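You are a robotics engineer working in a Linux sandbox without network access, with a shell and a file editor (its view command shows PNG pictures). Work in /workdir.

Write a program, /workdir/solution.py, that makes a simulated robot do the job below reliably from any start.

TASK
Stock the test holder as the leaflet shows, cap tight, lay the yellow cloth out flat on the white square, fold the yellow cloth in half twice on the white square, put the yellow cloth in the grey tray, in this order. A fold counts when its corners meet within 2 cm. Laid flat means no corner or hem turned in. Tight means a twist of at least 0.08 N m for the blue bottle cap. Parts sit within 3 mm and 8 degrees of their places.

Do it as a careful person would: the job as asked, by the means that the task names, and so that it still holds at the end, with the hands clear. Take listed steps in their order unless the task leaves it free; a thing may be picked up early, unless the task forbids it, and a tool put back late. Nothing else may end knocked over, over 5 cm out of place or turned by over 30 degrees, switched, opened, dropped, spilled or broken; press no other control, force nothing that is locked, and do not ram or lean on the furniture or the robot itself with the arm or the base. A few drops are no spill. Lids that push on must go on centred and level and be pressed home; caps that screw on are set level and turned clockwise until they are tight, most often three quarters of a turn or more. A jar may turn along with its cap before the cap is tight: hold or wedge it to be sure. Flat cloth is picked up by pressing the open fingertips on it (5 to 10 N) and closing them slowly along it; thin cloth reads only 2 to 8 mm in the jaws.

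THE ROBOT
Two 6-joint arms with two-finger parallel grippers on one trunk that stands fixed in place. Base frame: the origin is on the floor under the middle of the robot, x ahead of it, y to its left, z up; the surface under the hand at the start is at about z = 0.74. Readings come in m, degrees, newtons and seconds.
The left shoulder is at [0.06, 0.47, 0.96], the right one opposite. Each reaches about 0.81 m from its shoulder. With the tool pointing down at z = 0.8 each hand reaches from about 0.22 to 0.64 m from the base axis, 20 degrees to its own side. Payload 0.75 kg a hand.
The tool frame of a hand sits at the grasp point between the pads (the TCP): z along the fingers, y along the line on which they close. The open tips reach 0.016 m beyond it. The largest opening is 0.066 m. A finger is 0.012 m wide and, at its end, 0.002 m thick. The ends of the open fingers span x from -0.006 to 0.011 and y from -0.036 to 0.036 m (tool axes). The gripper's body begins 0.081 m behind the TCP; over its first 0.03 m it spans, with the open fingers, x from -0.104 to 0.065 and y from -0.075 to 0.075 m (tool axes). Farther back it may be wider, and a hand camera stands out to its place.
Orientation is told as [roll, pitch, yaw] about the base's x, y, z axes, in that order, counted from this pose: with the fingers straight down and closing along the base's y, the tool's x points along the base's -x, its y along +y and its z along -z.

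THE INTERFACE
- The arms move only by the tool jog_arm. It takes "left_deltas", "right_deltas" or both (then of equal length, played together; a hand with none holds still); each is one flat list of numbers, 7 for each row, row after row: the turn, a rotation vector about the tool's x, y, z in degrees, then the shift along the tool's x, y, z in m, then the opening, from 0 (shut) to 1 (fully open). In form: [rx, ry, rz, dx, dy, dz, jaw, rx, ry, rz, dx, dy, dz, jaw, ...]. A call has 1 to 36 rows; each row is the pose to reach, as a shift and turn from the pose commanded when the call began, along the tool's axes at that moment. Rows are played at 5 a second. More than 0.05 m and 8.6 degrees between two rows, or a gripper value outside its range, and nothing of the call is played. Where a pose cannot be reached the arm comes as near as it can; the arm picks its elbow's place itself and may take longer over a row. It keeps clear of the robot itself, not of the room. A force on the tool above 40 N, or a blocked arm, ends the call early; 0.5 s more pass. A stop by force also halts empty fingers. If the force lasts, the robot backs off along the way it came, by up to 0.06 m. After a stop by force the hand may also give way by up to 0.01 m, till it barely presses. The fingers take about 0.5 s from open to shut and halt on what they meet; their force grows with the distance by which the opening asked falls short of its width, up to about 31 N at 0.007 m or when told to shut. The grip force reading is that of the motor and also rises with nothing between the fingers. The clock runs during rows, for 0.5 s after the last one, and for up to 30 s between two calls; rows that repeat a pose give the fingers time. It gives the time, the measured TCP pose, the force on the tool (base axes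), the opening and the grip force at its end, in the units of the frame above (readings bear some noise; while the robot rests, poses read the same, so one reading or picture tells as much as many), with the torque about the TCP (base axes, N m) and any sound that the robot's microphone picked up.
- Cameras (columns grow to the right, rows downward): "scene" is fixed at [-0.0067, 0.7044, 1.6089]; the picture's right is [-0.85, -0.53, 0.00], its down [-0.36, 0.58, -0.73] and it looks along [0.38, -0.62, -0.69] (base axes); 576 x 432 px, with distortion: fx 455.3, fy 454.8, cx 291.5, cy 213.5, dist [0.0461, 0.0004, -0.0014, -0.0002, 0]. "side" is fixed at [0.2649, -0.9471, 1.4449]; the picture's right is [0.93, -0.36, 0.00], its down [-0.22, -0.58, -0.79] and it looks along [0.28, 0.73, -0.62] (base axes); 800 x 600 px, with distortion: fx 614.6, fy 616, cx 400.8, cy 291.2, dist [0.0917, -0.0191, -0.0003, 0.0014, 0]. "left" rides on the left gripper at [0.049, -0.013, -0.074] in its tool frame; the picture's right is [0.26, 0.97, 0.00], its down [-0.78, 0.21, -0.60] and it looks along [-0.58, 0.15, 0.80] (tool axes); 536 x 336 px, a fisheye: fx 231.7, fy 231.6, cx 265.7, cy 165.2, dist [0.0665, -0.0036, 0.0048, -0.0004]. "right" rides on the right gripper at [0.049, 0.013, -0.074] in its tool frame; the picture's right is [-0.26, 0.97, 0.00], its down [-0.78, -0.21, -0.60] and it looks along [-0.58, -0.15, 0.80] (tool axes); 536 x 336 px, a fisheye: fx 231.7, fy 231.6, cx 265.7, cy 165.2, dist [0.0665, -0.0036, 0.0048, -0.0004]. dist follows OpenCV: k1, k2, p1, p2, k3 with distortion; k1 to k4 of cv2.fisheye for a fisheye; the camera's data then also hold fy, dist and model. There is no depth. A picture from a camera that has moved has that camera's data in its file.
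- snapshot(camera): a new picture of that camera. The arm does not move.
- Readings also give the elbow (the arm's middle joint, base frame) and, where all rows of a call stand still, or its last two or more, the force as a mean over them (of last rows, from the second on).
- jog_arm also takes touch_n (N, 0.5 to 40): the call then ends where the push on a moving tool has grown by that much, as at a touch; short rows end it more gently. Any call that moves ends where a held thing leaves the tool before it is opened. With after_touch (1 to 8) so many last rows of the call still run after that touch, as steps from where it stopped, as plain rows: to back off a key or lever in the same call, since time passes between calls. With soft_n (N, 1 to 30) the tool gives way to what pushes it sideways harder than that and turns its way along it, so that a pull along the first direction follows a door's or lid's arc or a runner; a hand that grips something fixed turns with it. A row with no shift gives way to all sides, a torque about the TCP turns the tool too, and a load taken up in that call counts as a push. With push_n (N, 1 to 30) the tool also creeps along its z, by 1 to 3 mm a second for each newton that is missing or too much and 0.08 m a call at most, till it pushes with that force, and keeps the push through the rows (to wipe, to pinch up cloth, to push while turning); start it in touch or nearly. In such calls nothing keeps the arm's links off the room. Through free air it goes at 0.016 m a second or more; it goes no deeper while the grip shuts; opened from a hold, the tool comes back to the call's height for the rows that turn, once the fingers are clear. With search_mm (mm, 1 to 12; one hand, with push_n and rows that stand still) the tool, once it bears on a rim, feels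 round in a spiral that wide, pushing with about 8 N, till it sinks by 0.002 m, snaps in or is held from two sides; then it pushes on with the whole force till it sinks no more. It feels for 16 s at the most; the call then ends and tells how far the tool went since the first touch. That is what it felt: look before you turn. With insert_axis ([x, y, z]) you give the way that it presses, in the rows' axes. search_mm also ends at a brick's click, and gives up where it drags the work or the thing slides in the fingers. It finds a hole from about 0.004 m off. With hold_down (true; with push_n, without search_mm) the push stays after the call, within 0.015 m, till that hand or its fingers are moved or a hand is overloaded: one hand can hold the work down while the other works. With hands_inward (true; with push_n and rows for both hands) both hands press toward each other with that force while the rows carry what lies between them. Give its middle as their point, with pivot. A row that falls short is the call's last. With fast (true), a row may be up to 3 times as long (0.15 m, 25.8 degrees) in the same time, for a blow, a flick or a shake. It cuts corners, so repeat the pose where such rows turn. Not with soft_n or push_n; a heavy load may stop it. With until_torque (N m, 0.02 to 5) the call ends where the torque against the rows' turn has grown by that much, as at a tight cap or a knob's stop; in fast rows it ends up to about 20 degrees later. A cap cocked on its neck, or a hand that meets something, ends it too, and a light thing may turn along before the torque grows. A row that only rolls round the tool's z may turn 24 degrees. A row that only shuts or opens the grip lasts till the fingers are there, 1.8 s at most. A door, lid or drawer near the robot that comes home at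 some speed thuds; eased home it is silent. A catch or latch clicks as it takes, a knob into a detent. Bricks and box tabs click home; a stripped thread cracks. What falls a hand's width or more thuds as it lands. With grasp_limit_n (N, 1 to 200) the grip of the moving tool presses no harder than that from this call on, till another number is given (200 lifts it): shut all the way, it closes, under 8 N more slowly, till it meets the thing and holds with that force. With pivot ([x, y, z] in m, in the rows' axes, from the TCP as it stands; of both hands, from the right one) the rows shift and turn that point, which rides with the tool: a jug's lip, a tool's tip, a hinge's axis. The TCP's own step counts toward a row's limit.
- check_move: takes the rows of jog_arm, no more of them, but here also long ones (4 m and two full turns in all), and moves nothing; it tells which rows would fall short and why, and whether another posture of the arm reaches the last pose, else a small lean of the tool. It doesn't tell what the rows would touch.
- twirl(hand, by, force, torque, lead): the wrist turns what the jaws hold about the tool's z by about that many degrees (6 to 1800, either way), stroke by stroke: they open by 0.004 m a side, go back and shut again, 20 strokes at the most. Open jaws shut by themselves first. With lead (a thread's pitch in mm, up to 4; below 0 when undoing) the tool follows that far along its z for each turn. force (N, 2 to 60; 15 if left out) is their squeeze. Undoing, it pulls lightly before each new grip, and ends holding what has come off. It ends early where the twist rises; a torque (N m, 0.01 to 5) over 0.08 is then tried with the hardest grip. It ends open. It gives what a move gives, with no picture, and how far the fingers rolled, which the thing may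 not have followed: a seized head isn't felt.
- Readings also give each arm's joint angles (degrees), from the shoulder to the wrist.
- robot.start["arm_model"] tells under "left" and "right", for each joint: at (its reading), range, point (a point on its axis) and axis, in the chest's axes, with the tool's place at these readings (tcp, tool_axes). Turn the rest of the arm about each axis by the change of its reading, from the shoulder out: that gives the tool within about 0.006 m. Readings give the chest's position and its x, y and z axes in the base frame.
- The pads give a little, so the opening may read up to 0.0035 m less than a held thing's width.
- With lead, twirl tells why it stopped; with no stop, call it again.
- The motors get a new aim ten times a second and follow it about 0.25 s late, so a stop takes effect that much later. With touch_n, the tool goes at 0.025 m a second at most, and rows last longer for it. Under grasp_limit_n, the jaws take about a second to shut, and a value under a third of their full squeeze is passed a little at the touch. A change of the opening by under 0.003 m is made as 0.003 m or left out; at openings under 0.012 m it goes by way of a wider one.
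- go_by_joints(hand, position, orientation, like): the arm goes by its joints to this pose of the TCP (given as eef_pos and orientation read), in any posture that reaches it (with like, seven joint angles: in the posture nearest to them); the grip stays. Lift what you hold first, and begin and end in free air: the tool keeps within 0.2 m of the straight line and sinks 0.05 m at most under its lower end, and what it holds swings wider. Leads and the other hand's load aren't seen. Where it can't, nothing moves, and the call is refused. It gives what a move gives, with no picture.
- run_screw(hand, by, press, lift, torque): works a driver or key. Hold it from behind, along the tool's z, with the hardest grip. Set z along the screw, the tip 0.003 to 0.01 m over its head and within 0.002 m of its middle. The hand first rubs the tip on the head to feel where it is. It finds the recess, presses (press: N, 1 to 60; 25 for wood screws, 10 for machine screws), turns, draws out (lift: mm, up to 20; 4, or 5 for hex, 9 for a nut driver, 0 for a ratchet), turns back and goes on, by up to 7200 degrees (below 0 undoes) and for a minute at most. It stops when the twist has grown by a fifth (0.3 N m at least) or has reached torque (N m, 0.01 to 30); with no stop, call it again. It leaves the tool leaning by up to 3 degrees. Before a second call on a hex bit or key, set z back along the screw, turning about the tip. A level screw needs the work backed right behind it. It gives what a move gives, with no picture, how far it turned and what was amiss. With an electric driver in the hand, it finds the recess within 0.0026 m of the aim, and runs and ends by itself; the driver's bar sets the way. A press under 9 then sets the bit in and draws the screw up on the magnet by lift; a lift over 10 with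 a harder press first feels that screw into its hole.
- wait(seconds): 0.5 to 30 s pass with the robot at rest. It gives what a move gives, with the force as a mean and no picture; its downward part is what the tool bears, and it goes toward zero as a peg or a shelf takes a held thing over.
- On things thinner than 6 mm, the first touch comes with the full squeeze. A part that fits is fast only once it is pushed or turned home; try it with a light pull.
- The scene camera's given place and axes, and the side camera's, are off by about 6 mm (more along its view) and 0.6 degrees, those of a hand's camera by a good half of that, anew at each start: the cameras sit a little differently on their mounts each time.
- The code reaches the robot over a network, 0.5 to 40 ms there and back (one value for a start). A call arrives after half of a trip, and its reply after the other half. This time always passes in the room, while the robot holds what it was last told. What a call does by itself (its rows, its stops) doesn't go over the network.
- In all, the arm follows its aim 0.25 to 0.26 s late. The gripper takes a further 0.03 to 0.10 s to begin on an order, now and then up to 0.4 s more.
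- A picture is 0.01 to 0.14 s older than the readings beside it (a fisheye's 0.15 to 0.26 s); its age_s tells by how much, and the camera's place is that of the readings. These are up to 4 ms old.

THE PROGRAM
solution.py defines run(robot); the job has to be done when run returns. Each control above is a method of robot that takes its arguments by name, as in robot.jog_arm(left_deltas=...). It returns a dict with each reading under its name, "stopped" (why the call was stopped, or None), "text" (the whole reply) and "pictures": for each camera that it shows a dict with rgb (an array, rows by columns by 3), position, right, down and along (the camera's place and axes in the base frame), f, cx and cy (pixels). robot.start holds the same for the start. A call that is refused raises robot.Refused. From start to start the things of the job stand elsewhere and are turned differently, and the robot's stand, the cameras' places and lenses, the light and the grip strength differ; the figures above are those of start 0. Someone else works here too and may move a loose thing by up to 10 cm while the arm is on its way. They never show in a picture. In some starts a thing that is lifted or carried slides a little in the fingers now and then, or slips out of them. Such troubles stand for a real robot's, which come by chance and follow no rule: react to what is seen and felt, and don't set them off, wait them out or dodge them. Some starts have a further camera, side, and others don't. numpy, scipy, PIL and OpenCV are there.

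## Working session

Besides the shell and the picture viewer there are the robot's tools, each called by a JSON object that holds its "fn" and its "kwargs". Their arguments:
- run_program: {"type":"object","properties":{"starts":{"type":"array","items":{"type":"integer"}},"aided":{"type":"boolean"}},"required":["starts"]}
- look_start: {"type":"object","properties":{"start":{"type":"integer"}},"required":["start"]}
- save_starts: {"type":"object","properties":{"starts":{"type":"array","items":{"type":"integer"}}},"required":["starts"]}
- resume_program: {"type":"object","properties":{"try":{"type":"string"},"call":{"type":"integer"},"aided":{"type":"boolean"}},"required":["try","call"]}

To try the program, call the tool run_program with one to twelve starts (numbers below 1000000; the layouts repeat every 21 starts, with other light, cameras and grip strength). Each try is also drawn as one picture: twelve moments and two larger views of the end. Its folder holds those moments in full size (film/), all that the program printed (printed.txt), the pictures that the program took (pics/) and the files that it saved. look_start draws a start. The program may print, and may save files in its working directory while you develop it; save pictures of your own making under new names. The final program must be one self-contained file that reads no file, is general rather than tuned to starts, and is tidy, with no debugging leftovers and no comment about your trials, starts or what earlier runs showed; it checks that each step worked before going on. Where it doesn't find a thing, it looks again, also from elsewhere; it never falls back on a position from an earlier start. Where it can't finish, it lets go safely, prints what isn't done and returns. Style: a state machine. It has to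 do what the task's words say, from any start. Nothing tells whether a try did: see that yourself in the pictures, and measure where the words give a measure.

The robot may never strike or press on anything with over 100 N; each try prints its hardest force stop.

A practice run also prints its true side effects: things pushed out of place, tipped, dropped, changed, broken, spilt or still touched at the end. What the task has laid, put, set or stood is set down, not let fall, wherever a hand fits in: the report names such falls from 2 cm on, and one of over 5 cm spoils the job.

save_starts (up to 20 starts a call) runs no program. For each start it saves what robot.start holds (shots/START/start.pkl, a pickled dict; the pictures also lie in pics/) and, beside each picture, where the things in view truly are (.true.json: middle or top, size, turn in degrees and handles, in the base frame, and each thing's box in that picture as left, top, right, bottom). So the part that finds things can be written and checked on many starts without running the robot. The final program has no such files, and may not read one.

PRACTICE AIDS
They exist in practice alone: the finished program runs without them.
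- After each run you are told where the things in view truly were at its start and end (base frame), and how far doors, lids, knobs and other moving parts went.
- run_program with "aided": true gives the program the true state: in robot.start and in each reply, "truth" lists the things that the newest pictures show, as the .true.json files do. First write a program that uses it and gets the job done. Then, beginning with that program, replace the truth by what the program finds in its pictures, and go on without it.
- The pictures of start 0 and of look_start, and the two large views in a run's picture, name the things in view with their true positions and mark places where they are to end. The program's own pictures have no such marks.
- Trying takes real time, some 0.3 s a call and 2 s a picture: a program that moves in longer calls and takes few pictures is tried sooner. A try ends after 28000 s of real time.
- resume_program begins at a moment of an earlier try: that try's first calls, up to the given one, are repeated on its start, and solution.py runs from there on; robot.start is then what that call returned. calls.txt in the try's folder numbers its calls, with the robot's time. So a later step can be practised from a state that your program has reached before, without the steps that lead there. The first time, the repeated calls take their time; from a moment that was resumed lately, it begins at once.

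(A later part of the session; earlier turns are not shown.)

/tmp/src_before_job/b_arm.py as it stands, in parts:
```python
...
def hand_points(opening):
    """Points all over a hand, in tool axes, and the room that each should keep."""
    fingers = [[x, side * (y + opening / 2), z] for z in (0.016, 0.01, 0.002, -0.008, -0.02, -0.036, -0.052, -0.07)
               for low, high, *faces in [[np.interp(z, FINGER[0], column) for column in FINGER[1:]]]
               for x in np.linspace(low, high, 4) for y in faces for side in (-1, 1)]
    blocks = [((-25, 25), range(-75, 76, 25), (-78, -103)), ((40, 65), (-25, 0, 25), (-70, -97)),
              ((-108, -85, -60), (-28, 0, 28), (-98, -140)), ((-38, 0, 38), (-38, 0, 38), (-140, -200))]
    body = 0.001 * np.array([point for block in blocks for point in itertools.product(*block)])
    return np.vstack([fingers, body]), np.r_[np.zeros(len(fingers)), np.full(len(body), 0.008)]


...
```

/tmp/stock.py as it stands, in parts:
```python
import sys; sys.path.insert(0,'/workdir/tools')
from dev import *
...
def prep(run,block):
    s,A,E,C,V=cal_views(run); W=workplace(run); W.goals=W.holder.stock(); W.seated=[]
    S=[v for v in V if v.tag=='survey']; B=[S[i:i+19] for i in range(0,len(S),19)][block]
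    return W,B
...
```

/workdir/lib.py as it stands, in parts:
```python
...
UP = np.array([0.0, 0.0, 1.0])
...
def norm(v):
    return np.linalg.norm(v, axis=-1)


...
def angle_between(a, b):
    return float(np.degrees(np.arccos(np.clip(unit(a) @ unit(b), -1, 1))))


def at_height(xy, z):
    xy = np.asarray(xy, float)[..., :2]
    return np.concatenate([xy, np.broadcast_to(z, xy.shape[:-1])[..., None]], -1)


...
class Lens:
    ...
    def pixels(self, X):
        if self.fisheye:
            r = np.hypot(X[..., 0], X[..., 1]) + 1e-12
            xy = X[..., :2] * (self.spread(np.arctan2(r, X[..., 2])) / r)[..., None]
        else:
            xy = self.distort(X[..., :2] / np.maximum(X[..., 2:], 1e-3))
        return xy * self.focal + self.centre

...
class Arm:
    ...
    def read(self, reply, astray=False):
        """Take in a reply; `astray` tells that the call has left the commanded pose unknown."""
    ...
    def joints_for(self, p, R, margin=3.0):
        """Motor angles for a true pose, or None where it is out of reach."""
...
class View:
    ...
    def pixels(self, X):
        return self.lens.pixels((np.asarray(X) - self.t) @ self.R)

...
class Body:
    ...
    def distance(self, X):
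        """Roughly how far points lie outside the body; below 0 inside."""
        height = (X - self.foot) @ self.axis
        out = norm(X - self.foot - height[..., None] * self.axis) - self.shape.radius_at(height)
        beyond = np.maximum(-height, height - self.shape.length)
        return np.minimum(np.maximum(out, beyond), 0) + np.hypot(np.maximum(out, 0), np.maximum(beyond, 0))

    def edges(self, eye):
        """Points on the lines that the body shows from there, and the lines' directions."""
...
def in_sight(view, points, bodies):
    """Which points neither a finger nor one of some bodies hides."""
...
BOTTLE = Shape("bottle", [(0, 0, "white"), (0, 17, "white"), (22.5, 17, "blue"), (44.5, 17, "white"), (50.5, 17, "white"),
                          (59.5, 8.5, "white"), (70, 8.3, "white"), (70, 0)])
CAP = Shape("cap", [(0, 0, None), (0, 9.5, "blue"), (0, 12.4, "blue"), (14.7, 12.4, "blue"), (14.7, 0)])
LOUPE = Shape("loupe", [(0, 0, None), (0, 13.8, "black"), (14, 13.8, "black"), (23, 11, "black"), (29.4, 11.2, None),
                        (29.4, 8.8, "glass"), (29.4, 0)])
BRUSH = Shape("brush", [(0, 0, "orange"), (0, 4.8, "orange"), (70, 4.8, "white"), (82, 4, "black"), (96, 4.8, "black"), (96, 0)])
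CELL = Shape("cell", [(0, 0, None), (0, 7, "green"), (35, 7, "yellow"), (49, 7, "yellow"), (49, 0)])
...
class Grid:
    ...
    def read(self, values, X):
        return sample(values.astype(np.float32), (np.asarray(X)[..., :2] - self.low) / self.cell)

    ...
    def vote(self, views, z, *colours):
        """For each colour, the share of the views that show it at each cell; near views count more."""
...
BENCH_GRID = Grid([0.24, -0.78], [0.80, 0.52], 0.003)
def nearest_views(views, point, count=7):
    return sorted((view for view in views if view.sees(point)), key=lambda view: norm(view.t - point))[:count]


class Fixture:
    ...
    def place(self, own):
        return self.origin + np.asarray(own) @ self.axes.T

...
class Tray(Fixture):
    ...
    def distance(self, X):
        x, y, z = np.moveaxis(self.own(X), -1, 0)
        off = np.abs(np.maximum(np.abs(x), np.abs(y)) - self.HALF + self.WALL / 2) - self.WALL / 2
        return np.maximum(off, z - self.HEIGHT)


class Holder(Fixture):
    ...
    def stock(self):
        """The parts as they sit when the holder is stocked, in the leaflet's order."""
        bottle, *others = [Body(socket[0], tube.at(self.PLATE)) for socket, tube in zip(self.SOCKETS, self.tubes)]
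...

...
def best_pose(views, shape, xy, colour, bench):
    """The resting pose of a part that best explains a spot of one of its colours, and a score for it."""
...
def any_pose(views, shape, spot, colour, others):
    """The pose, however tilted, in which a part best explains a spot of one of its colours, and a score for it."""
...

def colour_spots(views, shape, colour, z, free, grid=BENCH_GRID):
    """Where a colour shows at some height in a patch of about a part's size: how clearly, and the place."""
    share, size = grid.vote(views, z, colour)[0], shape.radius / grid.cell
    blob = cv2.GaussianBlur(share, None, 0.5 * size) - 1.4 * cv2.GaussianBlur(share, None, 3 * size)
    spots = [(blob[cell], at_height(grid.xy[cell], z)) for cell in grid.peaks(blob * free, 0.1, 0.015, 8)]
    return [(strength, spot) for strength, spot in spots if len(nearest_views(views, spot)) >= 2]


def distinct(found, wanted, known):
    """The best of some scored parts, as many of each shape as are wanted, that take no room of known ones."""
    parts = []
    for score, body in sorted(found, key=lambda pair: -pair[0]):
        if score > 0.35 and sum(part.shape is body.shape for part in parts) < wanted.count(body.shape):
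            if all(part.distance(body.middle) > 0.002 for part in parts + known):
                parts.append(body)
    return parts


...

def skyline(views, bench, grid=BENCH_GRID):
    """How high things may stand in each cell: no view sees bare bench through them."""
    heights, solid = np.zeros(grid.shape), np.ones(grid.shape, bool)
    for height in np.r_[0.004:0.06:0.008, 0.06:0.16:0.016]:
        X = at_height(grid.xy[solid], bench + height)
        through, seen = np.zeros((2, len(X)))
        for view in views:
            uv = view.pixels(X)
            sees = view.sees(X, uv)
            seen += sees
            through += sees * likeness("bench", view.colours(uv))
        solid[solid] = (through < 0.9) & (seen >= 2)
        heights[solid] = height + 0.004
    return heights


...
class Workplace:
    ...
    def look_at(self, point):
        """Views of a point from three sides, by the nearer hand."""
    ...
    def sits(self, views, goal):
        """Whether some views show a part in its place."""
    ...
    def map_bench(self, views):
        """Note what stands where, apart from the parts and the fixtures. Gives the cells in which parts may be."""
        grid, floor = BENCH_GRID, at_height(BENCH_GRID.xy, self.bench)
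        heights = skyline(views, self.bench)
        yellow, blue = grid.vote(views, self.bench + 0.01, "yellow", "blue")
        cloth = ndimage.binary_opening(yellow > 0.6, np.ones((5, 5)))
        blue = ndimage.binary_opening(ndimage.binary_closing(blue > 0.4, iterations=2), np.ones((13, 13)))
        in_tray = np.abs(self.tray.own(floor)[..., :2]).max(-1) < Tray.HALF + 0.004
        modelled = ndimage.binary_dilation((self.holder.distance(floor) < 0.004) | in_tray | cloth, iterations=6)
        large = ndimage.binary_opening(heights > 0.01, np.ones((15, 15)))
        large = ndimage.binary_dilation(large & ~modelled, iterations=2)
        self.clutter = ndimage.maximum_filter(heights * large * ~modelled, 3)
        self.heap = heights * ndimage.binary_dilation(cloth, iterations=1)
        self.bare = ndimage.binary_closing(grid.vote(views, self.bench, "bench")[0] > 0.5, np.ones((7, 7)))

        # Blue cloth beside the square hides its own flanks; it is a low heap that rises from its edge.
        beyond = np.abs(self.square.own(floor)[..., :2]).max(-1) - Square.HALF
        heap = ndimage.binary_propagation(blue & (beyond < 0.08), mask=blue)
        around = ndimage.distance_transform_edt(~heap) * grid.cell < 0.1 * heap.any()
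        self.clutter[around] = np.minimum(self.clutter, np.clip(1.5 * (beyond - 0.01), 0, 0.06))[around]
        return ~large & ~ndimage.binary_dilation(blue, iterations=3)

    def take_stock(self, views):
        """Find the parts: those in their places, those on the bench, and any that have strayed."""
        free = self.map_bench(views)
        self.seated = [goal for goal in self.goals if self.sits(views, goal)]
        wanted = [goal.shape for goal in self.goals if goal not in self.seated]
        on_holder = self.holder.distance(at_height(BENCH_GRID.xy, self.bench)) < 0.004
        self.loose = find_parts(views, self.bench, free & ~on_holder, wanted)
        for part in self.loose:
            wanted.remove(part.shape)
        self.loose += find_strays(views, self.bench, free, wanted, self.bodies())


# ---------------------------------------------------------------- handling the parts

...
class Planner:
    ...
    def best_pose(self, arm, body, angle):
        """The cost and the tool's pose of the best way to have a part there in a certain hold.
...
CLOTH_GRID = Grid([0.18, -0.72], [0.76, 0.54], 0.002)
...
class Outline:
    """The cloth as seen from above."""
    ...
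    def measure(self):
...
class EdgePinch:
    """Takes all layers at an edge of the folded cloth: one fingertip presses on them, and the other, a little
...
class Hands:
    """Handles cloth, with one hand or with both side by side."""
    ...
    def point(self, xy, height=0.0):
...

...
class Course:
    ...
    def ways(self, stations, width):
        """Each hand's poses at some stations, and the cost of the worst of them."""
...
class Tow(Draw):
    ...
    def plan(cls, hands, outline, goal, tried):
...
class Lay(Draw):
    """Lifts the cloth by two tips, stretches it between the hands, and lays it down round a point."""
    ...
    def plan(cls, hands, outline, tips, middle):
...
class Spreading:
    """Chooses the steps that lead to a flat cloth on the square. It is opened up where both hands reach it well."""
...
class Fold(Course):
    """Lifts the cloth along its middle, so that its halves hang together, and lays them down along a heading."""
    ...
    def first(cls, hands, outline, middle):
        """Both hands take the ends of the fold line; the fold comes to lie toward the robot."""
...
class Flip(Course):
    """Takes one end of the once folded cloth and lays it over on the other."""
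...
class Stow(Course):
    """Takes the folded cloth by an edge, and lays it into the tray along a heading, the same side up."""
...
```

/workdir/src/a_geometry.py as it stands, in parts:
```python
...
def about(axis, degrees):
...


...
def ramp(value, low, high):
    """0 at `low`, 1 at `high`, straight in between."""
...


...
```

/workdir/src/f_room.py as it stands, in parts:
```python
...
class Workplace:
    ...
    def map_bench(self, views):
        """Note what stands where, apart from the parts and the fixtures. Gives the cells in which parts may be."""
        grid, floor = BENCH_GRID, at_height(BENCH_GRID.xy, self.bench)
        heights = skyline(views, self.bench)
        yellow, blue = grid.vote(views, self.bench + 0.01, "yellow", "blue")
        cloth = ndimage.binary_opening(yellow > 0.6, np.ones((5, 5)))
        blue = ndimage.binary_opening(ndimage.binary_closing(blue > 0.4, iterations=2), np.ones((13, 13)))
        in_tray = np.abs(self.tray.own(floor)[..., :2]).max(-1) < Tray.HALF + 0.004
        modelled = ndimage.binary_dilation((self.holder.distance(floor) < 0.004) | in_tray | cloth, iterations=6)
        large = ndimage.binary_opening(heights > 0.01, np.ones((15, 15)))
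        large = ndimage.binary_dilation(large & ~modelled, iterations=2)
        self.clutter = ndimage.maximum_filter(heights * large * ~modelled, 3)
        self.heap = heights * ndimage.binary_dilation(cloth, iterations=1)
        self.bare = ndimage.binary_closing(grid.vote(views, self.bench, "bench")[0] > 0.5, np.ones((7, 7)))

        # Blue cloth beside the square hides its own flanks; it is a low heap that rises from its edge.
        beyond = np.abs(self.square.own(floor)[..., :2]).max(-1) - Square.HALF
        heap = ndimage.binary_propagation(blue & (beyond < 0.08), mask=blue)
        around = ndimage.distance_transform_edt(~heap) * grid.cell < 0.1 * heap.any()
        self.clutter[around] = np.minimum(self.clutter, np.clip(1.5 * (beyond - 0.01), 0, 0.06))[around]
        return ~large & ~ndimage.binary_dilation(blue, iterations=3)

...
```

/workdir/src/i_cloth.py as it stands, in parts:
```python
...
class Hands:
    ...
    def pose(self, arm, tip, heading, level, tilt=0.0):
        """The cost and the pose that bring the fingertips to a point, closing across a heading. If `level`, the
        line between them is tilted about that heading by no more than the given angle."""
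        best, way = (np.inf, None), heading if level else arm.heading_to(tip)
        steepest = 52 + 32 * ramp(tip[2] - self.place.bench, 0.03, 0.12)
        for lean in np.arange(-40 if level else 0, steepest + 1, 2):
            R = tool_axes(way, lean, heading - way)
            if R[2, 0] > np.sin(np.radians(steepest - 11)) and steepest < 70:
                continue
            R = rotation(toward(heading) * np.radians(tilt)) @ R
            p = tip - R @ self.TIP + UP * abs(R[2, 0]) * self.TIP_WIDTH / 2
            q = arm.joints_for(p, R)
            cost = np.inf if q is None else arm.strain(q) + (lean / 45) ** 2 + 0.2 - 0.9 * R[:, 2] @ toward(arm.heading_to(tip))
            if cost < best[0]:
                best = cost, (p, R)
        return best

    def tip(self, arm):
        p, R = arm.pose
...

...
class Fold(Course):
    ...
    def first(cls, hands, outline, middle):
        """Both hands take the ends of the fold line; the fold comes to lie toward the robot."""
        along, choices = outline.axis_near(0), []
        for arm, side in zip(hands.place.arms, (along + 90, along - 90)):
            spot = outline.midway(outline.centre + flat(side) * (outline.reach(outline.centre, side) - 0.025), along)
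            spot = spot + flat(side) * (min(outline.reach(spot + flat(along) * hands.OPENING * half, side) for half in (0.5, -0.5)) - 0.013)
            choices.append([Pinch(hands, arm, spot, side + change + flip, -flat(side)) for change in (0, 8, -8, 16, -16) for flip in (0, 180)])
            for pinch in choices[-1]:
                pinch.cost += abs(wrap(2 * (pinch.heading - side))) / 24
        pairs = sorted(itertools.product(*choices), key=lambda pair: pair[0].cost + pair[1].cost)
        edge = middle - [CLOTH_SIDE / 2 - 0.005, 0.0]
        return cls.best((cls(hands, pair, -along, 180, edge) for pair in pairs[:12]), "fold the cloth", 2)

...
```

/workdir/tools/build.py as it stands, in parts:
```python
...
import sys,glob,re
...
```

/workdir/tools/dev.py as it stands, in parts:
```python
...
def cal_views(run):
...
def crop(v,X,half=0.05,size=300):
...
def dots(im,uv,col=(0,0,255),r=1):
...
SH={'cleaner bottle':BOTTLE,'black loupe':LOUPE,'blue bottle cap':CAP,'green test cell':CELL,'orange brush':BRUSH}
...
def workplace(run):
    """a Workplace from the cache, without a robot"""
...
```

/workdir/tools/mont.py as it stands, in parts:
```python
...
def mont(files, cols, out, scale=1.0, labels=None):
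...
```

View /workdir/view/b.png

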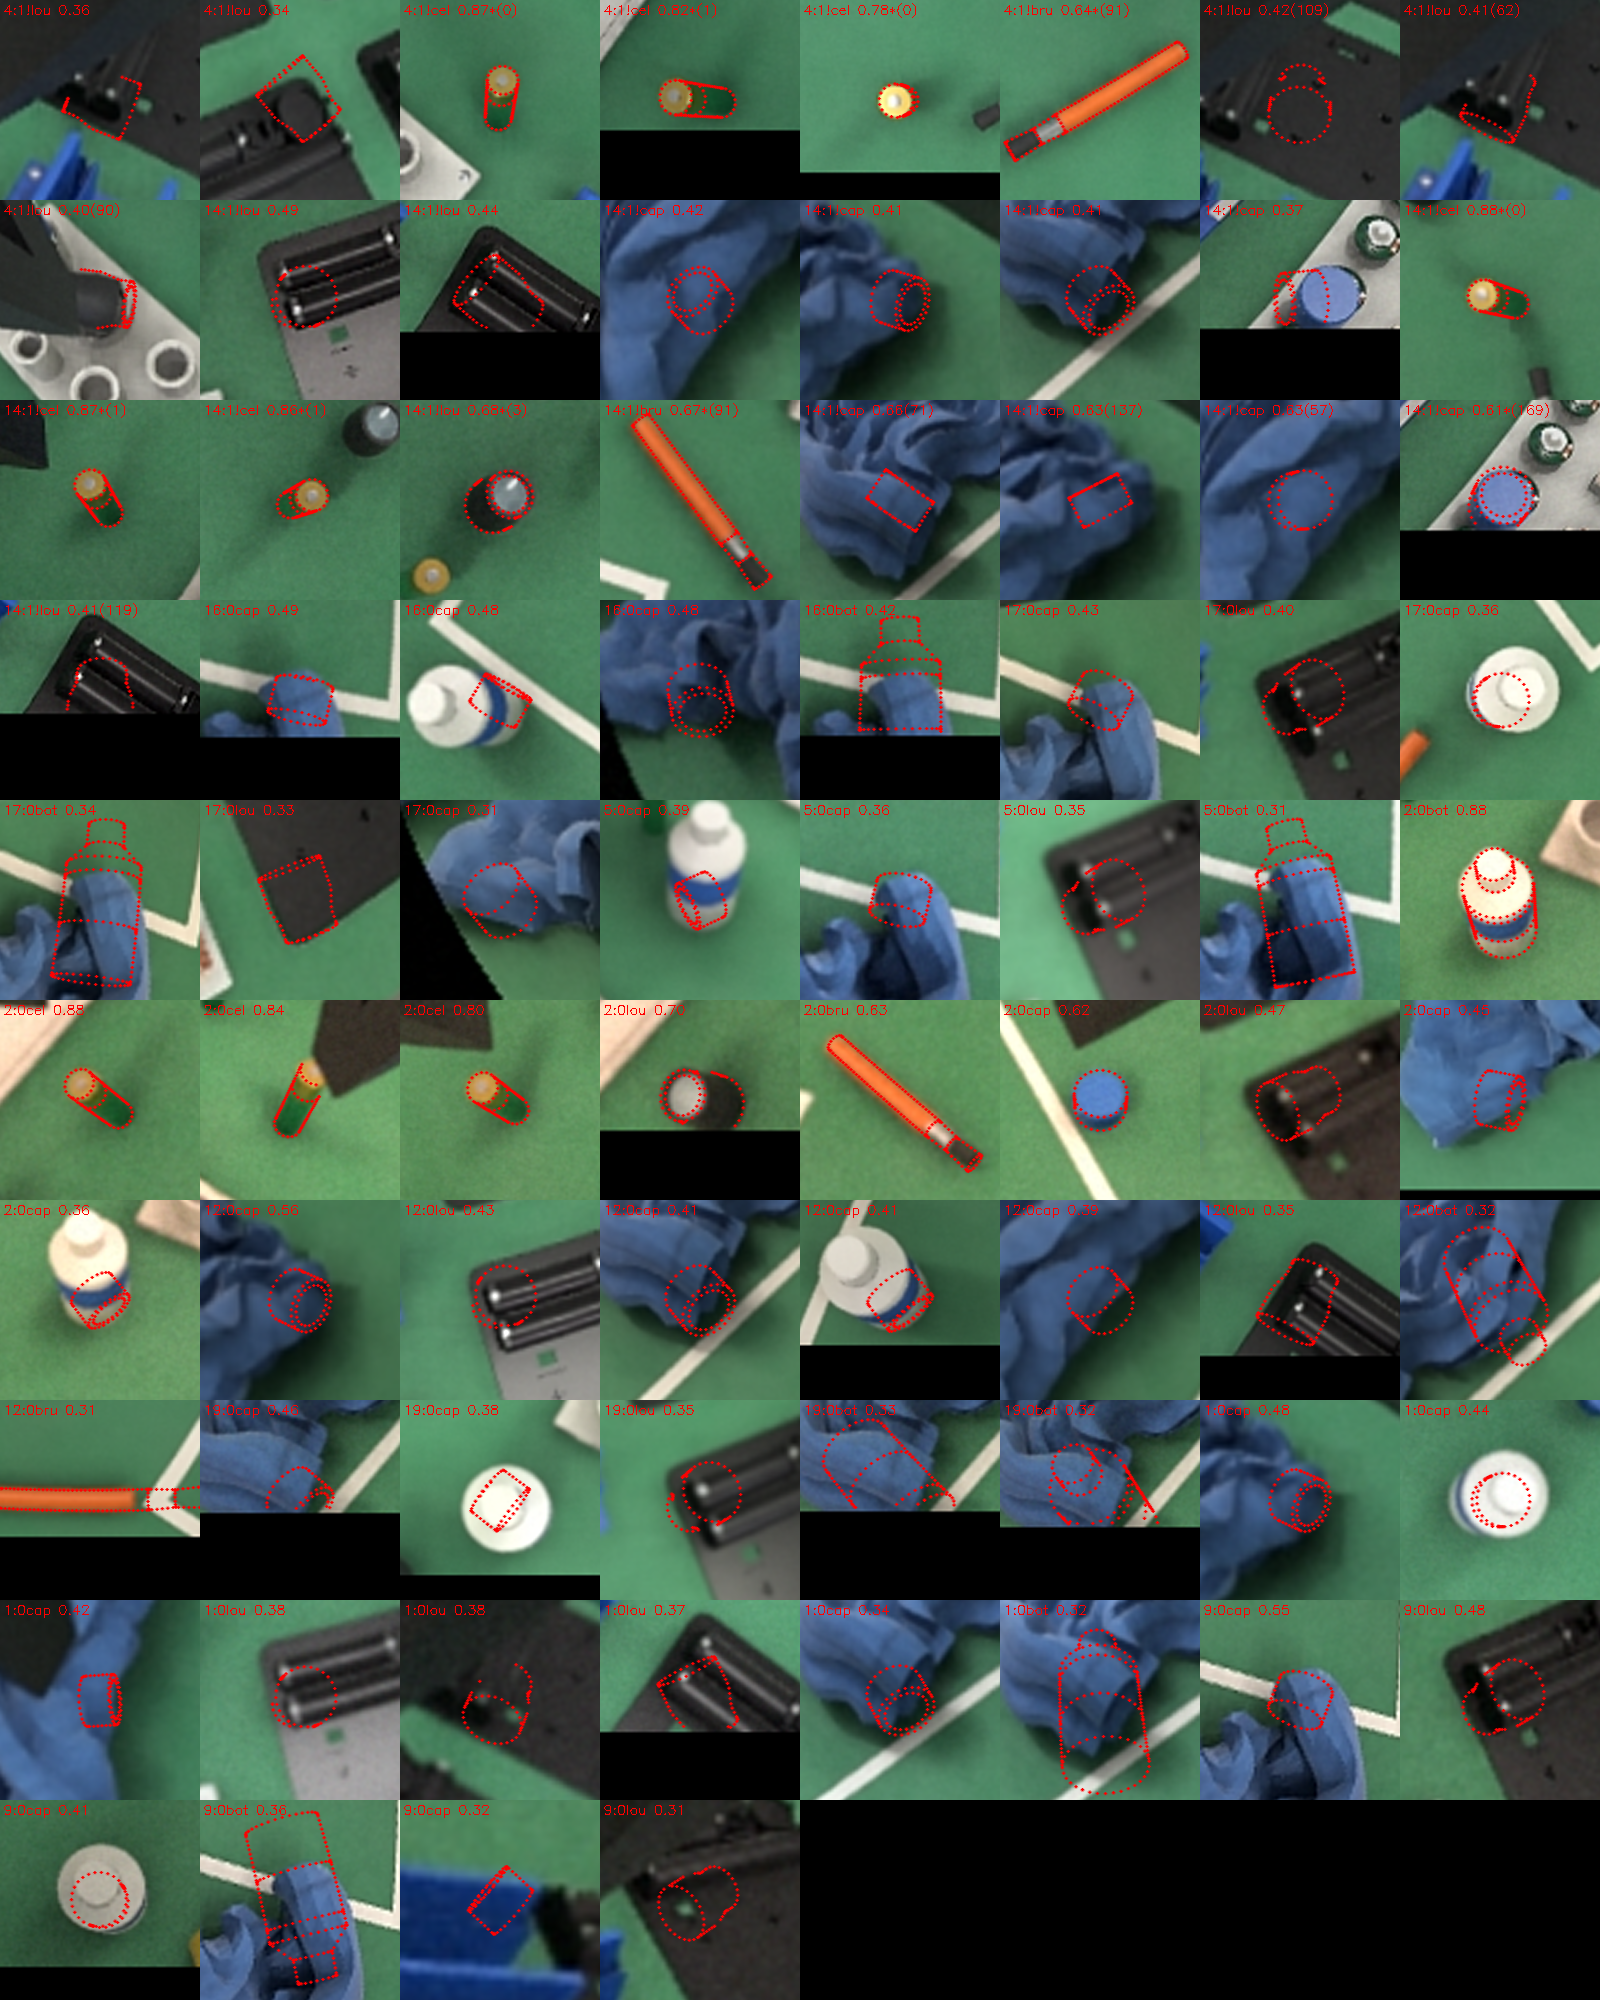

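```bash
cd /workdir && cat > tools/ed.py <<'E'
def sub(path,old,new,count=1):
    path='/workdir/src/'+path; s=open(path).read(); assert old in s,(path,old[:60]); open(path,'w').write(s.replace(old,new,count))
def cut(path,start,end,new):
    path='/workdir/src/'+path; s=open(path).read(); i=s.index(start); j=s.index(end,i) if end else len(s); open(path,'w').write(s[:i]+new+s[j:])
E
python3 - <<'E'
import sys; sys.path.insert(0,'/workdir/tools')
from ed import *
p='e_scene.py'
sub(p,'''def colour_spots(''','''def large_patches(mask, area, grid=BENCH_GRID):
    patches = ndimage.label(mask)[0]
    return mask & (np.bincount(patches.ravel()) * grid.cell ** 2 > area)[patches]


def colour_spots(''')
cut(p,'def distinct(','def skyline(','''def distinct(found, wanted, least):
    """The best of some scored parts, as many of each shape as are wanted, no two in one place."""
    parts = []
    for score, body in sorted(found, key=lambda pair: -pair[0]):
        if score > least and sum(part.shape is body.shape for part in parts) < wanted.count(body.shape):
            if all(part.distance(body.middle) > 0.002 for part in parts):
                parts.append(body)
    return parts


def find_resting(views, bench, free, shape):
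    """Scored poses in which a part may stand, either way up, or lie on the bench."""
    colour, heights = {BOTTLE: ("blue", (0.033, 0.02)), CAP: ("blue", (0.012,)), LOUPE: ("black", (0.012,)),
                       BRUSH: ("orange", (0.006,)), CELL: ("yellow", (0.045, 0.008))}[shape]
    return [best_pose(nearest_views(views, spot, 6), shape, spot, colour, bench)
            for height in heights for _, spot in colour_spots(views, shape, colour, bench + height, free)]


def find_strayed(views, bench, free, shape, parts, tubes):
    """Scored poses in which a part may have come to rest on or against something, away from the known parts."""
    colour = {BOTTLE: "blue", CAP: "blue", LOUPE: "black", BRUSH: "orange", CELL: "green"}[shape]
    spots = [spot for height in np.arange(0.006, 0.06, 0.008) for spot in colour_spots(views, shape, colour, bench + height, free)]
    chosen = []
    for _, spot in sorted(spots, key=lambda pair: -pair[0]):
        if all(norm(spot - other) > 0.03 for other in chosen) and all(part.distance(spot) > 0.005 for part in parts):
            chosen.append(spot)
    found = [any_pose(nearest_views(views, spot, 6), shape, spot, colour, parts + tubes) for spot in chosen[:4]]
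    return [(0.85 * score, body) for score, body in found if all(part.distance(body.middle) > 0.002 for part in parts)]


''')
p='f_room.py'
cut(p,'    def take_stock(',None,'''    def take_stock(self, views):
        """Find the parts: those in their places, those on the bench, and any that have strayed."""
        free = self.map_bench(views)
        self.seated = [goal for goal in self.goals if self.sits(views, goal)]
        wanted = [goal.shape for goal in self.goals if goal not in self.seated]
        off_holder = self.holder.distance(at_height(BENCH_GRID.xy, self.bench)) > 0.004
        found = [pose for shape in dict.fromkeys(wanted) for pose in find_resting(views, self.bench, free & off_holder, shape)]
        sure = distinct(found, wanted, 0.55)
        for shape in dict.fromkeys(wanted):
            if sum(part.shape is shape for part in sure) < wanted.count(shape):
                found += find_strayed(views, self.bench, free, shape, self.seated + sure, self.holder.tubes)
        self.loose = distinct(found, wanted, 0.33)
''')
sub(p,'''        yellow, blue = grid.vote(views, self.bench + 0.01, "yellow", "blue")
''','''        yellow, blue, black = grid.vote(views, self.bench + 0.012, "yellow", "blue", "black")
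''')
sub(p,'''        blue = ndimage.binary_opening(ndimage.binary_closing(blue > 0.4, iterations=2), np.ones((13, 13)))
''','''        blue, black = (large_patches(share > 0.4, 0.003) for share in (blue, black))
''')
sub(p,'return ~large & ~ndimage.binary_dilation(blue, iterations=3)','return ~large & ~ndimage.binary_dilation(blue | black, iterations=3)')
E
python3 tools/build.py; cat > /tmp/stock2.py <<'E'
import sys; sys.path.insert(0,'/workdir/tools'); sys.path.insert(0,'/tmp')
from dev import *
import lib
from stock import prep
ims=[];L=[];M=[]
orig=lib.distinct
def spy(found,wanted,least):
    if least>0.5: return orig(found,wanted,least)
    T=[x for v in B for x in v.truth or [] if x['name'] in SH]; o=[]; seen=[]
    for s,b in sorted(found,key=lambda p:-p[0]):
        if s>0.25 and not any(c.shape is b.shape and norm(c.middle-b.middle)<0.02 for c in seen):
            seen.append(b); d=min([norm(x['centre']-b.middle) for x in T if SH[x['name']] is b.shape] or [1])
            o.append(f"{b.shape.name[:3]} {s:.2f}{'*' if d<0.016 else ''}({angle_between(b.axis,UP):.0f})")
            if d<0.04 and s<0.6:
              for v in nearest_views(B,b.middle)[:4]: im,f=crop(v,b.middle,0.05,200); P,_=b.edges(v.t); dots(im,f(v.pixels(P[in_sight(v,P,[b])]))); ims.append(im); L.append(arg[9:]+o[-1])
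    if o: print(arg,', '.join(o),flush=True)
    return orig(found,wanted,least)
lib.distinct=spy
for arg in sys.argv[1:]:
    run,block=arg.split(':'); W,B=prep(run,int(block)); t=time.process_time(); W.take_stock(B); print('   cpu',round(time.process_time()-t))
    free=W.map_bench(B); m=np.clip(np.stack([W.clutter*2500,W.bare*90+W.heap*3000,~free*120],-1),0,255).astype(np.uint8); M.append(np.ascontiguousarray(m.transpose(1,0,2)[::-1,::-1]))
mont(ims,8,'/tmp/b.png',labels=L); mont(M,4,'/tmp/a.png',scale=0.92,labels=sys.argv[1:])
a,b=cv2.imread('/tmp/a.png'),cv2.imread('/tmp/b.png'); w=max(a.shape[1],b.shape[1]); cv2.imwrite('/workdir/view/b.png',np.vstack([np.pad(x,((0,0),(0,w-x.shape[1]),(0,0))) for x in (b,a)]))
E
python3 /tmp/stock2.py 020_start4:1 020_start14:1 020_start16:0 020_start17:0 020_start2:0 020_start12:0 020_start1:0 020_start9:0
```

```text
020_start4:1 cel 0.94*(0), cel 0.87*(0), cel 0.83*(0), bru 0.68*(90), lou 0.32(68), lou 0.32(108), lou 0.27(105), lou 0.26(90)
   cpu 10
020_start14:1 cel 0.90*(0), cel 0.89*(0), cel 0.89*(0), lou 0.72*(0), bru 0.67*(90), cap 0.52*(169), cap 0.46(138)
   cpu 13
020_start16:0 cel 0.92*(0), cap 0.90*(0), cel 0.89*(0), cel 0.84*(0), bot 0.73*(0), lou 0.73*(0), cap 0.48(90), bru 0.48*(90)
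   cpu 12
020_start17:0 cel 0.89*(0), cel 0.87*(0), cap 0.86*(0), cel 0.85*(0), bot 0.81*(0), lou 0.77*(0), bru 0.64*(90), cap 0.36(0)
   cpu 6
020_start2:0 bot 0.88*(0), cel 0.88(0), cel 0.84(0), cel 0.80(0), lou 0.70(0), bru 0.63*(90), cap 0.62*(0), cap 0.36(90), lou 0.29(90)
   cpu 8
020_start12:0 bot 0.91*(0), cel 0.91*(0), cel 0.90*(0), cel 0.89*(0), cap 0.84*(0), lou 0.72*(0), bru 0.61*(90), cap 0.41(90), bru 0.31(90), bot 0.29(90)
   cpu 8
020_start1:0 cel 0.90*(0), bot 0.89*(0), cel 0.86*(0), cap 0.85*(0), cel 0.84*(0), lou 0.66*(0), bru 0.63*(90), cap 0.44(0), bot 0.29(90)
   cpu 6
020_start9:0 cel 0.92*(0), bot 0.92*(0), cel 0.92*(0), cel 0.90*(0), cap 0.85*(0), lou 0.77*(0), bru 0.65*(90), cap 0.41(0)
   cpu 6
```

View /workdir/view/b.png

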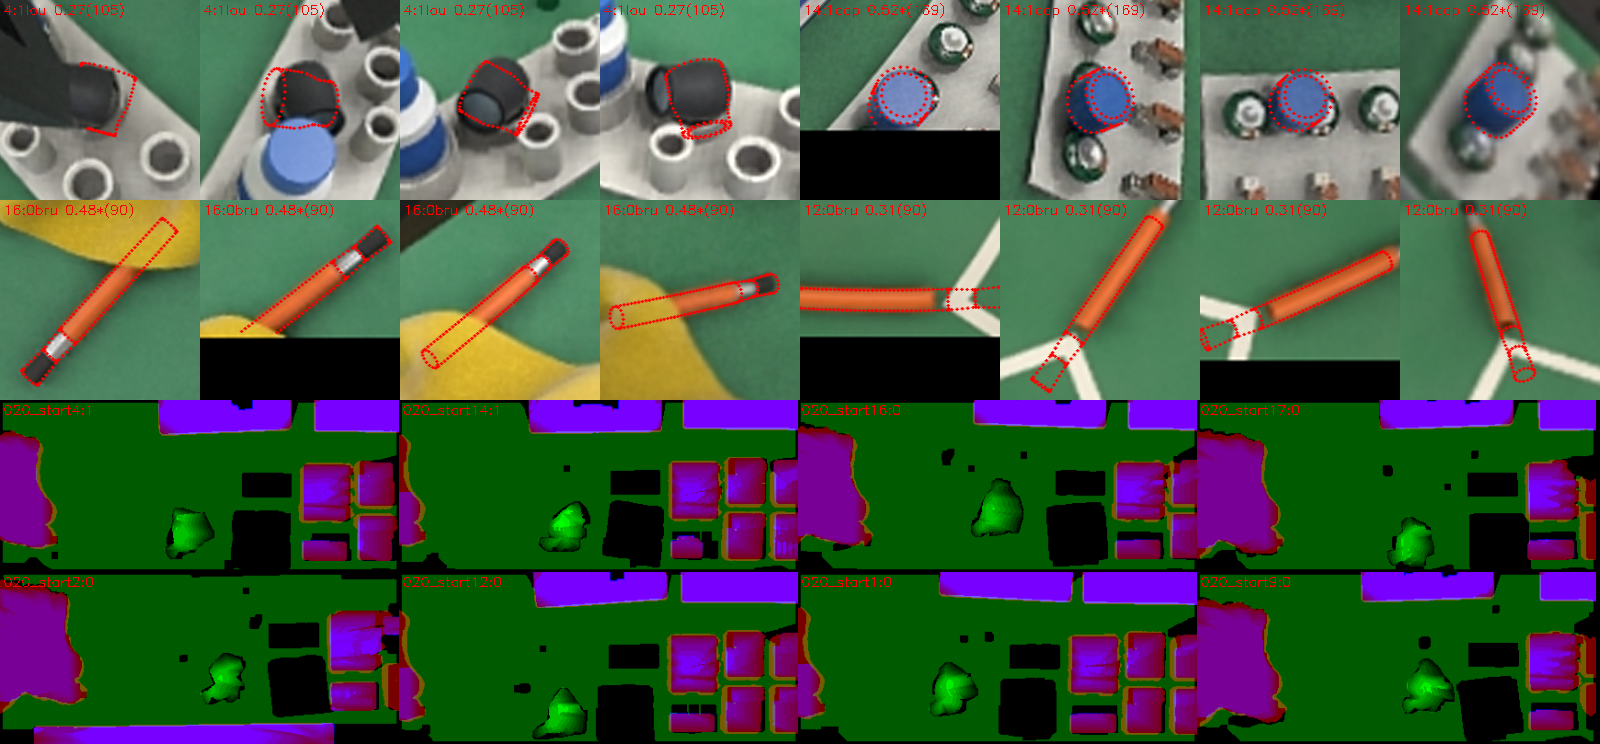

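```bash
cd /workdir && cat > tools/plans.py <<'E'
import sys; sys.path.insert(0,'/workdir/tools')
from dev import *
def rect(c,w,h,yaw=0):
    o=(at_height(CLOTH_GRID.xy-c,0)@about('z',yaw))[...,:2]; O=Outline.__new__(Outline); O.mask=(np.abs(o)<[w/2,h/2]).all(-1); O.whole=True; O.measure(); return O
def prep(run):
    s,A,E,C,V=cal_views(run); W=workplace(run); W.goals=W.holder.stock(); W.map_bench([v for v in V if v.tag=='survey'][:19]); W.seated=list(W.goals); W.loose=[]; W.heap[:]=0
    return W
def cost(f):
    try: C=f(); return f"{C.cost:.1f}{''.join(p.arm.hand[0] for p in C.pinches) if len(C.pinches)==1 else ''}"
    except Failed as e: return 'NO'
if __name__=='__main__':
  for run in sys.argv[1:]:
    W=prep(run); H=Hands(W); S=Spreading(H); sq=W.square.origin[:2]; aim=S.aim
    W.look_from=lambda arm,poses:[arm.joints_for(*p) is not None for p in poses]
    print(run,'sq',sq*1e3,'aim',(aim-sq)*1e3,'look',W.look_at(W.tray.origin),W.look_at(W.holder.origin))
    O=rect(S.home,.256,.256); near=[t for t in O.tips if t.point[0]<O.centre[0]]; far=[t for t in O.tips if t.point[0]>O.centre[0]]
    print('   lay',cost(lambda:Lay.plan(H,O,near,aim)),cost(lambda:Lay.plan(H,O,far,aim)),'again',end=' ')
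    O=rect(aim+[.008,0],.256,.256); near=[t for t in O.tips if t.point[0]<O.centre[0]]; far=[t for t in O.tips if t.point[0]>O.centre[0]]
    print(*[cost(lambda:Lay.plan(H,O,h,g)) for h in (near,far) for g in (aim,S.home)])
    D=[(0,0,0),(.01,0,0),(.01,.008,3),(.01,.008,-3),(-.008,-.008,0)]
    print('   fold',*[cost(lambda:Fold.first(H,rect(aim+d[:2],.256,.256,d[2]),aim)) for d in D],end=' ')
    print('   flip',*[cost(lambda:Flip.plan(H,rect(aim+d[:2]-[.055,0],.128,.258,d[2]))) for d in D],end=' ')
    print('   stow',*[cost(lambda:Stow.plan(H,rect(aim+d[:2]-[.055,.062],.132,.132,d[2]))) for d in D],flush=True)
E
python3 tools/plans.py 020_start0 020_start2 020_start9 020_start16 020_start4 020_start19 020_start1 020_start7 020_start12 020_start14
```

```text
020_start0 sq [479.64  43.52] aim [ 0. -6.] look [True, True, True] [True, True, True]
   lay 0.6 0.9 again 0.6 0.5 1.6 1.6
   fold 0.5 0.5 0.6 0.6 0.5    flip NO NO NO NO NO    stow 1.5r 1.4r 1.4r 1.5r 1.5r
020_start2 sq [492.86  96.05] aim [ 0. -6.] look [True, True, True] [True, True, True]
   lay NO 1.7 again 0.9 NO 2.7 2.7
   fold NO NO NO NO NO    flip 0.6l 0.7l 0.7l 0.4l 0.7l    stow 1.4r 1.4r 1.4r 1.5r 1.4r
020_start9 sq [437.25  90.52] aim [ 0. -6.] look [True, True, True] [True, True, True]
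   lay 0.8 0.7 again 0.8 0.6 1.1 1.1
   fold 0.5 0.5 0.6 0.6 0.5    flip 0.3l 0.3l 0.3l 0.2l 0.3l    stow 1.5r 1.5r 1.4r 1.5r 1.5r
020_start16 sq [443.05 136.15] aim [ 0. -6.] look [True, True, True] [True, True, True]
   lay 1.2 1.5 again 1.2 0.6 1.9 1.9
   fold 0.6 0.6 0.7 0.6 0.6    flip 0.2l 0.2l 0.2l 0.2l 0.2l    stow 1.5r 1.5r 1.4r 1.5r 1.5r
020_start4 sq [433.61 186.75] aim [ 0. -6.] look [True, True, True] [True, True, True]
   lay 1.9 2.3 again 1.9 0.6 NO NO
   fold 0.8 0.9 1.3 0.9 0.7    flip 0.2l 0.2l 0.2l 0.2l 0.2l    stow 1.4r 1.4r 1.4r 1.4r 1.4r
020_start19 sq [435.85 193.32] aim [ 0. -6.] look [True, True, True] [True, True, True]
   lay 2.0 NO again 2.0 0.6 NO NO
   fold 0.8 1.0 1.5 1.0 0.8    flip 0.3l 0.2l 0.2l 0.2l 0.3l    stow 1.3r 1.3r 1.3r 1.4r 1.3r
020_start1 sq [439.37 285.28] aim [-20. -22.] look [True, True, True] [True, True, True]
   lay 3.6 NO again 3.9 0.8 NO NO
   fold 3.4 4.1 NO NO 2.5    flip 0.3l 0.3l 0.3l 0.3l 0.3l    stow NO NO NO NO 3.4r
020_start7 sq [433.35 288.86] aim [-20. -22.] look [True, True, True] [True, True, True]
   lay 3.3 NO again 3.6 0.8 NO NO
   fold 3.4 3.8 NO NO 2.5    flip 0.4l 0.3l 0.4l 0.3l 0.4l    stow NO NO NO NO 3.3r
020_start12 sq [432.71 289.35] aim [-20. -22.] look [True, True, True] [True, True, True]
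   lay 3.4 NO again 3.6 0.8 NO NO
   fold 3.4 4.1 NO NO 2.4    flip 0.4l 0.3l 0.4l 0.3l 0.4l    stow NO NO NO NO 3.3r
020_start14 sq [442.41 285.55] aim [-20. -22.] look [True, True, True] [True, True, True]
   lay 3.6 NO again 3.8 0.8 NO NO
   fold 3.6 NO NO NO 2.6    flip 0.3l 0.3l 0.3l 0.3l 0.3l    stow NO NO NO NO 3.9r
```

```bash
cd /workdir && python3 - <<'E'
import sys; sys.path.insert(0,'/workdir/tools')
from ed import *
sub('b_arm.py','((40, 65), (-25, 0, 25), (-70, -97))','((40, 65), (-25, 0, 25), (-80, -100))')
sub('i_cloth.py','''steepest = 52 + 32 * ramp(tip[2] - self.place.bench, 0.03, 0.12)
        for lean in np.arange(-40 if level else 0, steepest + 1, 2):''','''steepest = 55 + 29 * ramp(tip[2] - self.place.bench, 0.03, 0.12)
        for lean in np.arange(steepest, -40 if level else 0, -2):''')
sub('i_cloth.py','np.radians(steepest - 11)','np.radians(steepest - 14)')
sub('i_cloth.py','for half in (0.5, -0.5)) - 0.013)','for half in (0.5, -0.5)) - 0.012)')
sub('f_room.py','''        # Blue cloth beside''','''        front = np.median(grid.xy[0, self.bare.argmax(1), 0])
        self.clutter[grid.xy[..., 0] < front + 0.03] = 0.0

        # Blue cloth beside''')
E
python3 tools/build.py; python3 tools/plans.py 020_start0 020_start2 020_start19 020_start1 020_start12 020_start14; python3 - <<'E'
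import sys; sys.path.insert(0,'/workdir/tools')
from plans import *
W=prep('020_start0'); H=Hands(W); S=Spreading(H); O=rect(S.aim-[.055,0],.128,.258)
print(W.square.origin, (BENCH_GRID.read(W.clutter,np.stack(np.meshgrid(np.arange(.38,.5,.02),np.arange(.15,.28,.01)),-1))*1e3).round())
E
```

```text
020_start0 sq [479.64  43.52] aim [ 0. -6.] look [True, True, True] [True, True, True]
   lay 0.6 0.9 again 0.6 0.5 1.6 1.6
   fold 0.5 0.6 0.6 0.6 0.5    flip NO NO NO NO NO    stow 1.5r 1.4r 1.4r 1.5r 1.5r
020_start2 sq [492.86  96.05] aim [ 0. -6.] look [True, True, True] [True, True, True]
   lay 0.8 1.8 again 0.9 0.6 2.8 2.8
   fold 0.6 0.7 0.9 0.6 0.6    flip 0.6l 0.7l 0.7l 0.4l 0.7l    stow 1.4r 1.4r 1.4r 1.5r 1.4r
020_start19 sq [435.85 193.32] aim [ 0. -6.] look [True, True, True] [True, True, True]
   lay 2.0 2.6 again 2.0 0.6 NO NO
   fold 0.9 0.9 1.4 0.9 0.8    flip 0.3l 0.2l 0.3l 0.2l 0.3l    stow 1.3r 1.3r 2.0r 1.3r 1.2r
020_start1 sq [439.37 285.28] aim [-20. -22.] look [True, True, True] [True, True, True]
   lay 3.6 NO again 3.9 0.8 NO NO
   fold 3.5 3.9 NO 4.5 2.4    flip 0.3l 0.3l 0.3l 0.3l 0.3l    stow NO NO NO NO 3.9r
020_start12 sq [432.71 289.35] aim [-20. -22.] look [True, True, True] [True, True, True]
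   lay 3.4 NO again 3.6 0.8 NO NO
   fold 3.1 3.9 NO 4.5 2.3    flip 0.4l 0.4l 0.4l 0.3l 0.4l    stow NO NO NO NO 3.9r
020_start14 sq [442.41 285.55] aim [-20. -22.] look [True, True, True] [True, True, True]
   lay 3.6 NO again 3.8 0.8 NO NO
   fold 3.4 4.1 NO 4.8 2.5    flip 0.3l 0.3l 0.3l 0.3l 0.3l    stow NO NO NO NO 3.9r
[0.48 0.04 0.75] [[ 0.  0.  0.  0.  0.  0.]
 [ 0.  0.  0.  0.  0.  0.]
 [ 0.  0.  0.  0.  0.  0.]
 [ 0.  0.  0.  0.  0.  0.]
 [ 0.  0.  0.  0.  0.  0.]
 [ 0.  0.  0.  0.  0.  0.]
 [11. 11.  0.  0. 10. 10.]
 [26. 26. 25. 18. 25. 25.]
 [41. 40. 40. 40. 40. 40.]
 [53. 56. 55. 55. 55. 55.]
 [48. 60. 60. 60. 60. 60.]
 [48. 60. 60. 60. 60. 60.]
 [48. 60. 60. 60. 60. 60.]
 [45. 56. 60. 60. 60. 60.]]
```

```bash
cd /workdir && python3 - <<'E'
import sys; sys.path.insert(0,'/workdir/tools')
from plans import *
W=prep('020_start0'); H=Hands(W); S=Spreading(H)
for dx in (0,-.01,-.02):
  O=rect(S.aim-[.055-dx,0],.128,.258); along=-90; middle=O.centre+[.015,0]; edge=middle+[0,.129]
  for arm in W.arms:
    for side in (90,-90):
        P=EdgePinch(H,arm,edge,along,side,.0014); F=Flip(H,P,edge,.258)
        print(dx,arm.hand,side,round(P.cost,1),[round(F.ways([s],0)[1],1) for s in F.over+F.down+F.leave],F.cost)
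W=prep('020_start1'); H=Hands(W); S=Spreading(H); O=rect(S.aim-[.055,.062],.132,.132); arm=W.arms[1]
for aside in (0,.008,.016,.024):
  for side in (90,-90):
    P=EdgePinch(H,arm,O.centre-[.066,aside],0,side,.0016); F=Stow(H,P,.132,-90); print(aside,side,P.spot,round(P.cost,1),P.last is not None,[round(F.ways([s],0)[1],1) for s in F.rise+F.carry+F.fall],F.cost)
E
```

```text
0 left 90 0.0 [np.float64(0.0), np.float64(0.0), np.float64(0.1), np.float64(0.1), np.float64(0.3), np.float64(0.3), np.float64(0.5), np.float64(0.5), inf, inf] inf
0 left -90 0.2 [np.float64(0.2), np.float64(0.2), np.float64(0.2), np.float64(0.2), np.float64(0.3), np.float64(0.3), np.float64(0.5), np.float64(0.5), inf, inf] inf
0 right 90 inf [inf, inf, np.float64(1.1), np.float64(0.2), np.float64(0.2), np.float64(0.2), np.float64(0.2), np.float64(0.2), np.float64(0.2), np.float64(0.2)] inf
0 right -90 inf [inf, inf, np.float64(1.1), np.float64(0.3), np.float64(0.3), np.float64(0.3), np.float64(0.3), np.float64(0.3), np.float64(0.3), np.float64(0.3)] inf
-0.01 left 90 0.0 [np.float64(0.0), np.float64(0.0), np.float64(0.1), np.float64(0.1), np.float64(0.2), np.float64(0.3), np.float64(0.4), np.float64(0.4), inf, inf] inf
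-0.01 left -90 0.2 [np.float64(0.2), np.float64(0.2), np.float64(0.2), np.float64(0.2), np.float64(0.3), np.float64(0.3), np.float64(0.4), np.float64(0.4), inf, inf] inf
-0.01 right 90 inf [inf, inf, np.float64(1.1), np.float64(0.2), np.float64(0.2), np.float64(0.2), np.float64(0.2), np.float64(0.2), np.float64(0.2), np.float64(0.2)] inf
-0.01 right -90 inf [inf, inf, np.float64(1.0), np.float64(0.3), np.float64(0.3), np.float64(0.3), np.float64(0.3), np.float64(0.3), np.float64(0.3), np.float64(0.3)] inf
-0.02 left 90 0.0 [np.float64(0.0), np.float64(0.0), np.float64(0.1), np.float64(0.1), np.float64(0.2), np.float64(0.2), np.float64(0.3), np.float64(0.3), inf, inf] inf
-0.02 left -90 0.2 [np.float64(0.2), np.float64(0.2), np.float64(0.2), np.float64(0.2), np.float64(0.2), np.float64(0.3), np.float64(0.3), np.float64(0.3), inf, inf] inf
-0.02 right 90 inf [inf, inf, np.float64(1.0), np.float64(0.2), np.float64(0.2), np.float64(0.2), np.float64(0.2), np.float64(0.2), np.float64(0.2), np.float64(0.2)] inf
-0.02 right -90 inf [inf, inf, np.float64(1.0), np.float64(0.3), np.float64(0.3), np.float64(0.3), np.float64(0.3), np.float64(0.3), np.float64(0.3), np.float64(0.3)] inf
0 90 [0.34 0.2 ] inf True [np.float64(1.1), np.float64(0.8), np.float64(0.2), np.float64(0.2), np.float64(0.2), np.float64(0.2), np.float64(0.3), np.float64(0.3)] inf
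0 -90 [0.34 0.2 ] inf False [inf, inf, np.float64(0.3), np.float64(0.1), np.float64(0.1), np.float64(0.1), np.float64(0.2), np.float64(0.2)] inf
0.008 90 [0.34 0.19] inf True [np.float64(0.7), np.float64(0.7), np.float64(0.1), np.float64(0.2), np.float64(0.2), np.float64(0.2), np.float64(0.3), np.float64(0.3)] inf
0.008 -90 [0.34 0.19] inf False [np.float64(0.6), np.float64(0.8), np.float64(0.3), np.float64(0.1), np.float64(0.1), np.float64(0.1), np.float64(0.2), np.float64(0.2)] inf
0.016 90 [0.34 0.19] inf True [np.float64(0.4), np.float64(0.6), np.float64(0.1), np.float64(0.2), np.float64(0.2), np.float64(0.2), np.float64(0.3), np.float64(0.3)] inf
0.016 -90 [0.34 0.19] inf True [np.float64(0.5), np.float64(0.7), np.float64(0.2), np.float64(0.1), np.float64(0.1), np.float64(0.1), np.float64(0.2), np.float64(0.2)] inf
0.024 90 [0.34 0.18] inf True [np.float64(0.3), np.float64(0.4), np.float64(0.1), np.float64(0.2), np.float64(0.2), np.float64(0.2), np.float64(0.3), np.float64(0.3)] inf
0.024 -90 [0.34 0.18] inf True [np.float64(0.4), np.float64(0.6), np.float64(0.2), np.float64(0.1), np.float64(0.1), np.float64(0.1), np.float64(0.2), np.float64(0.2)] inf
```

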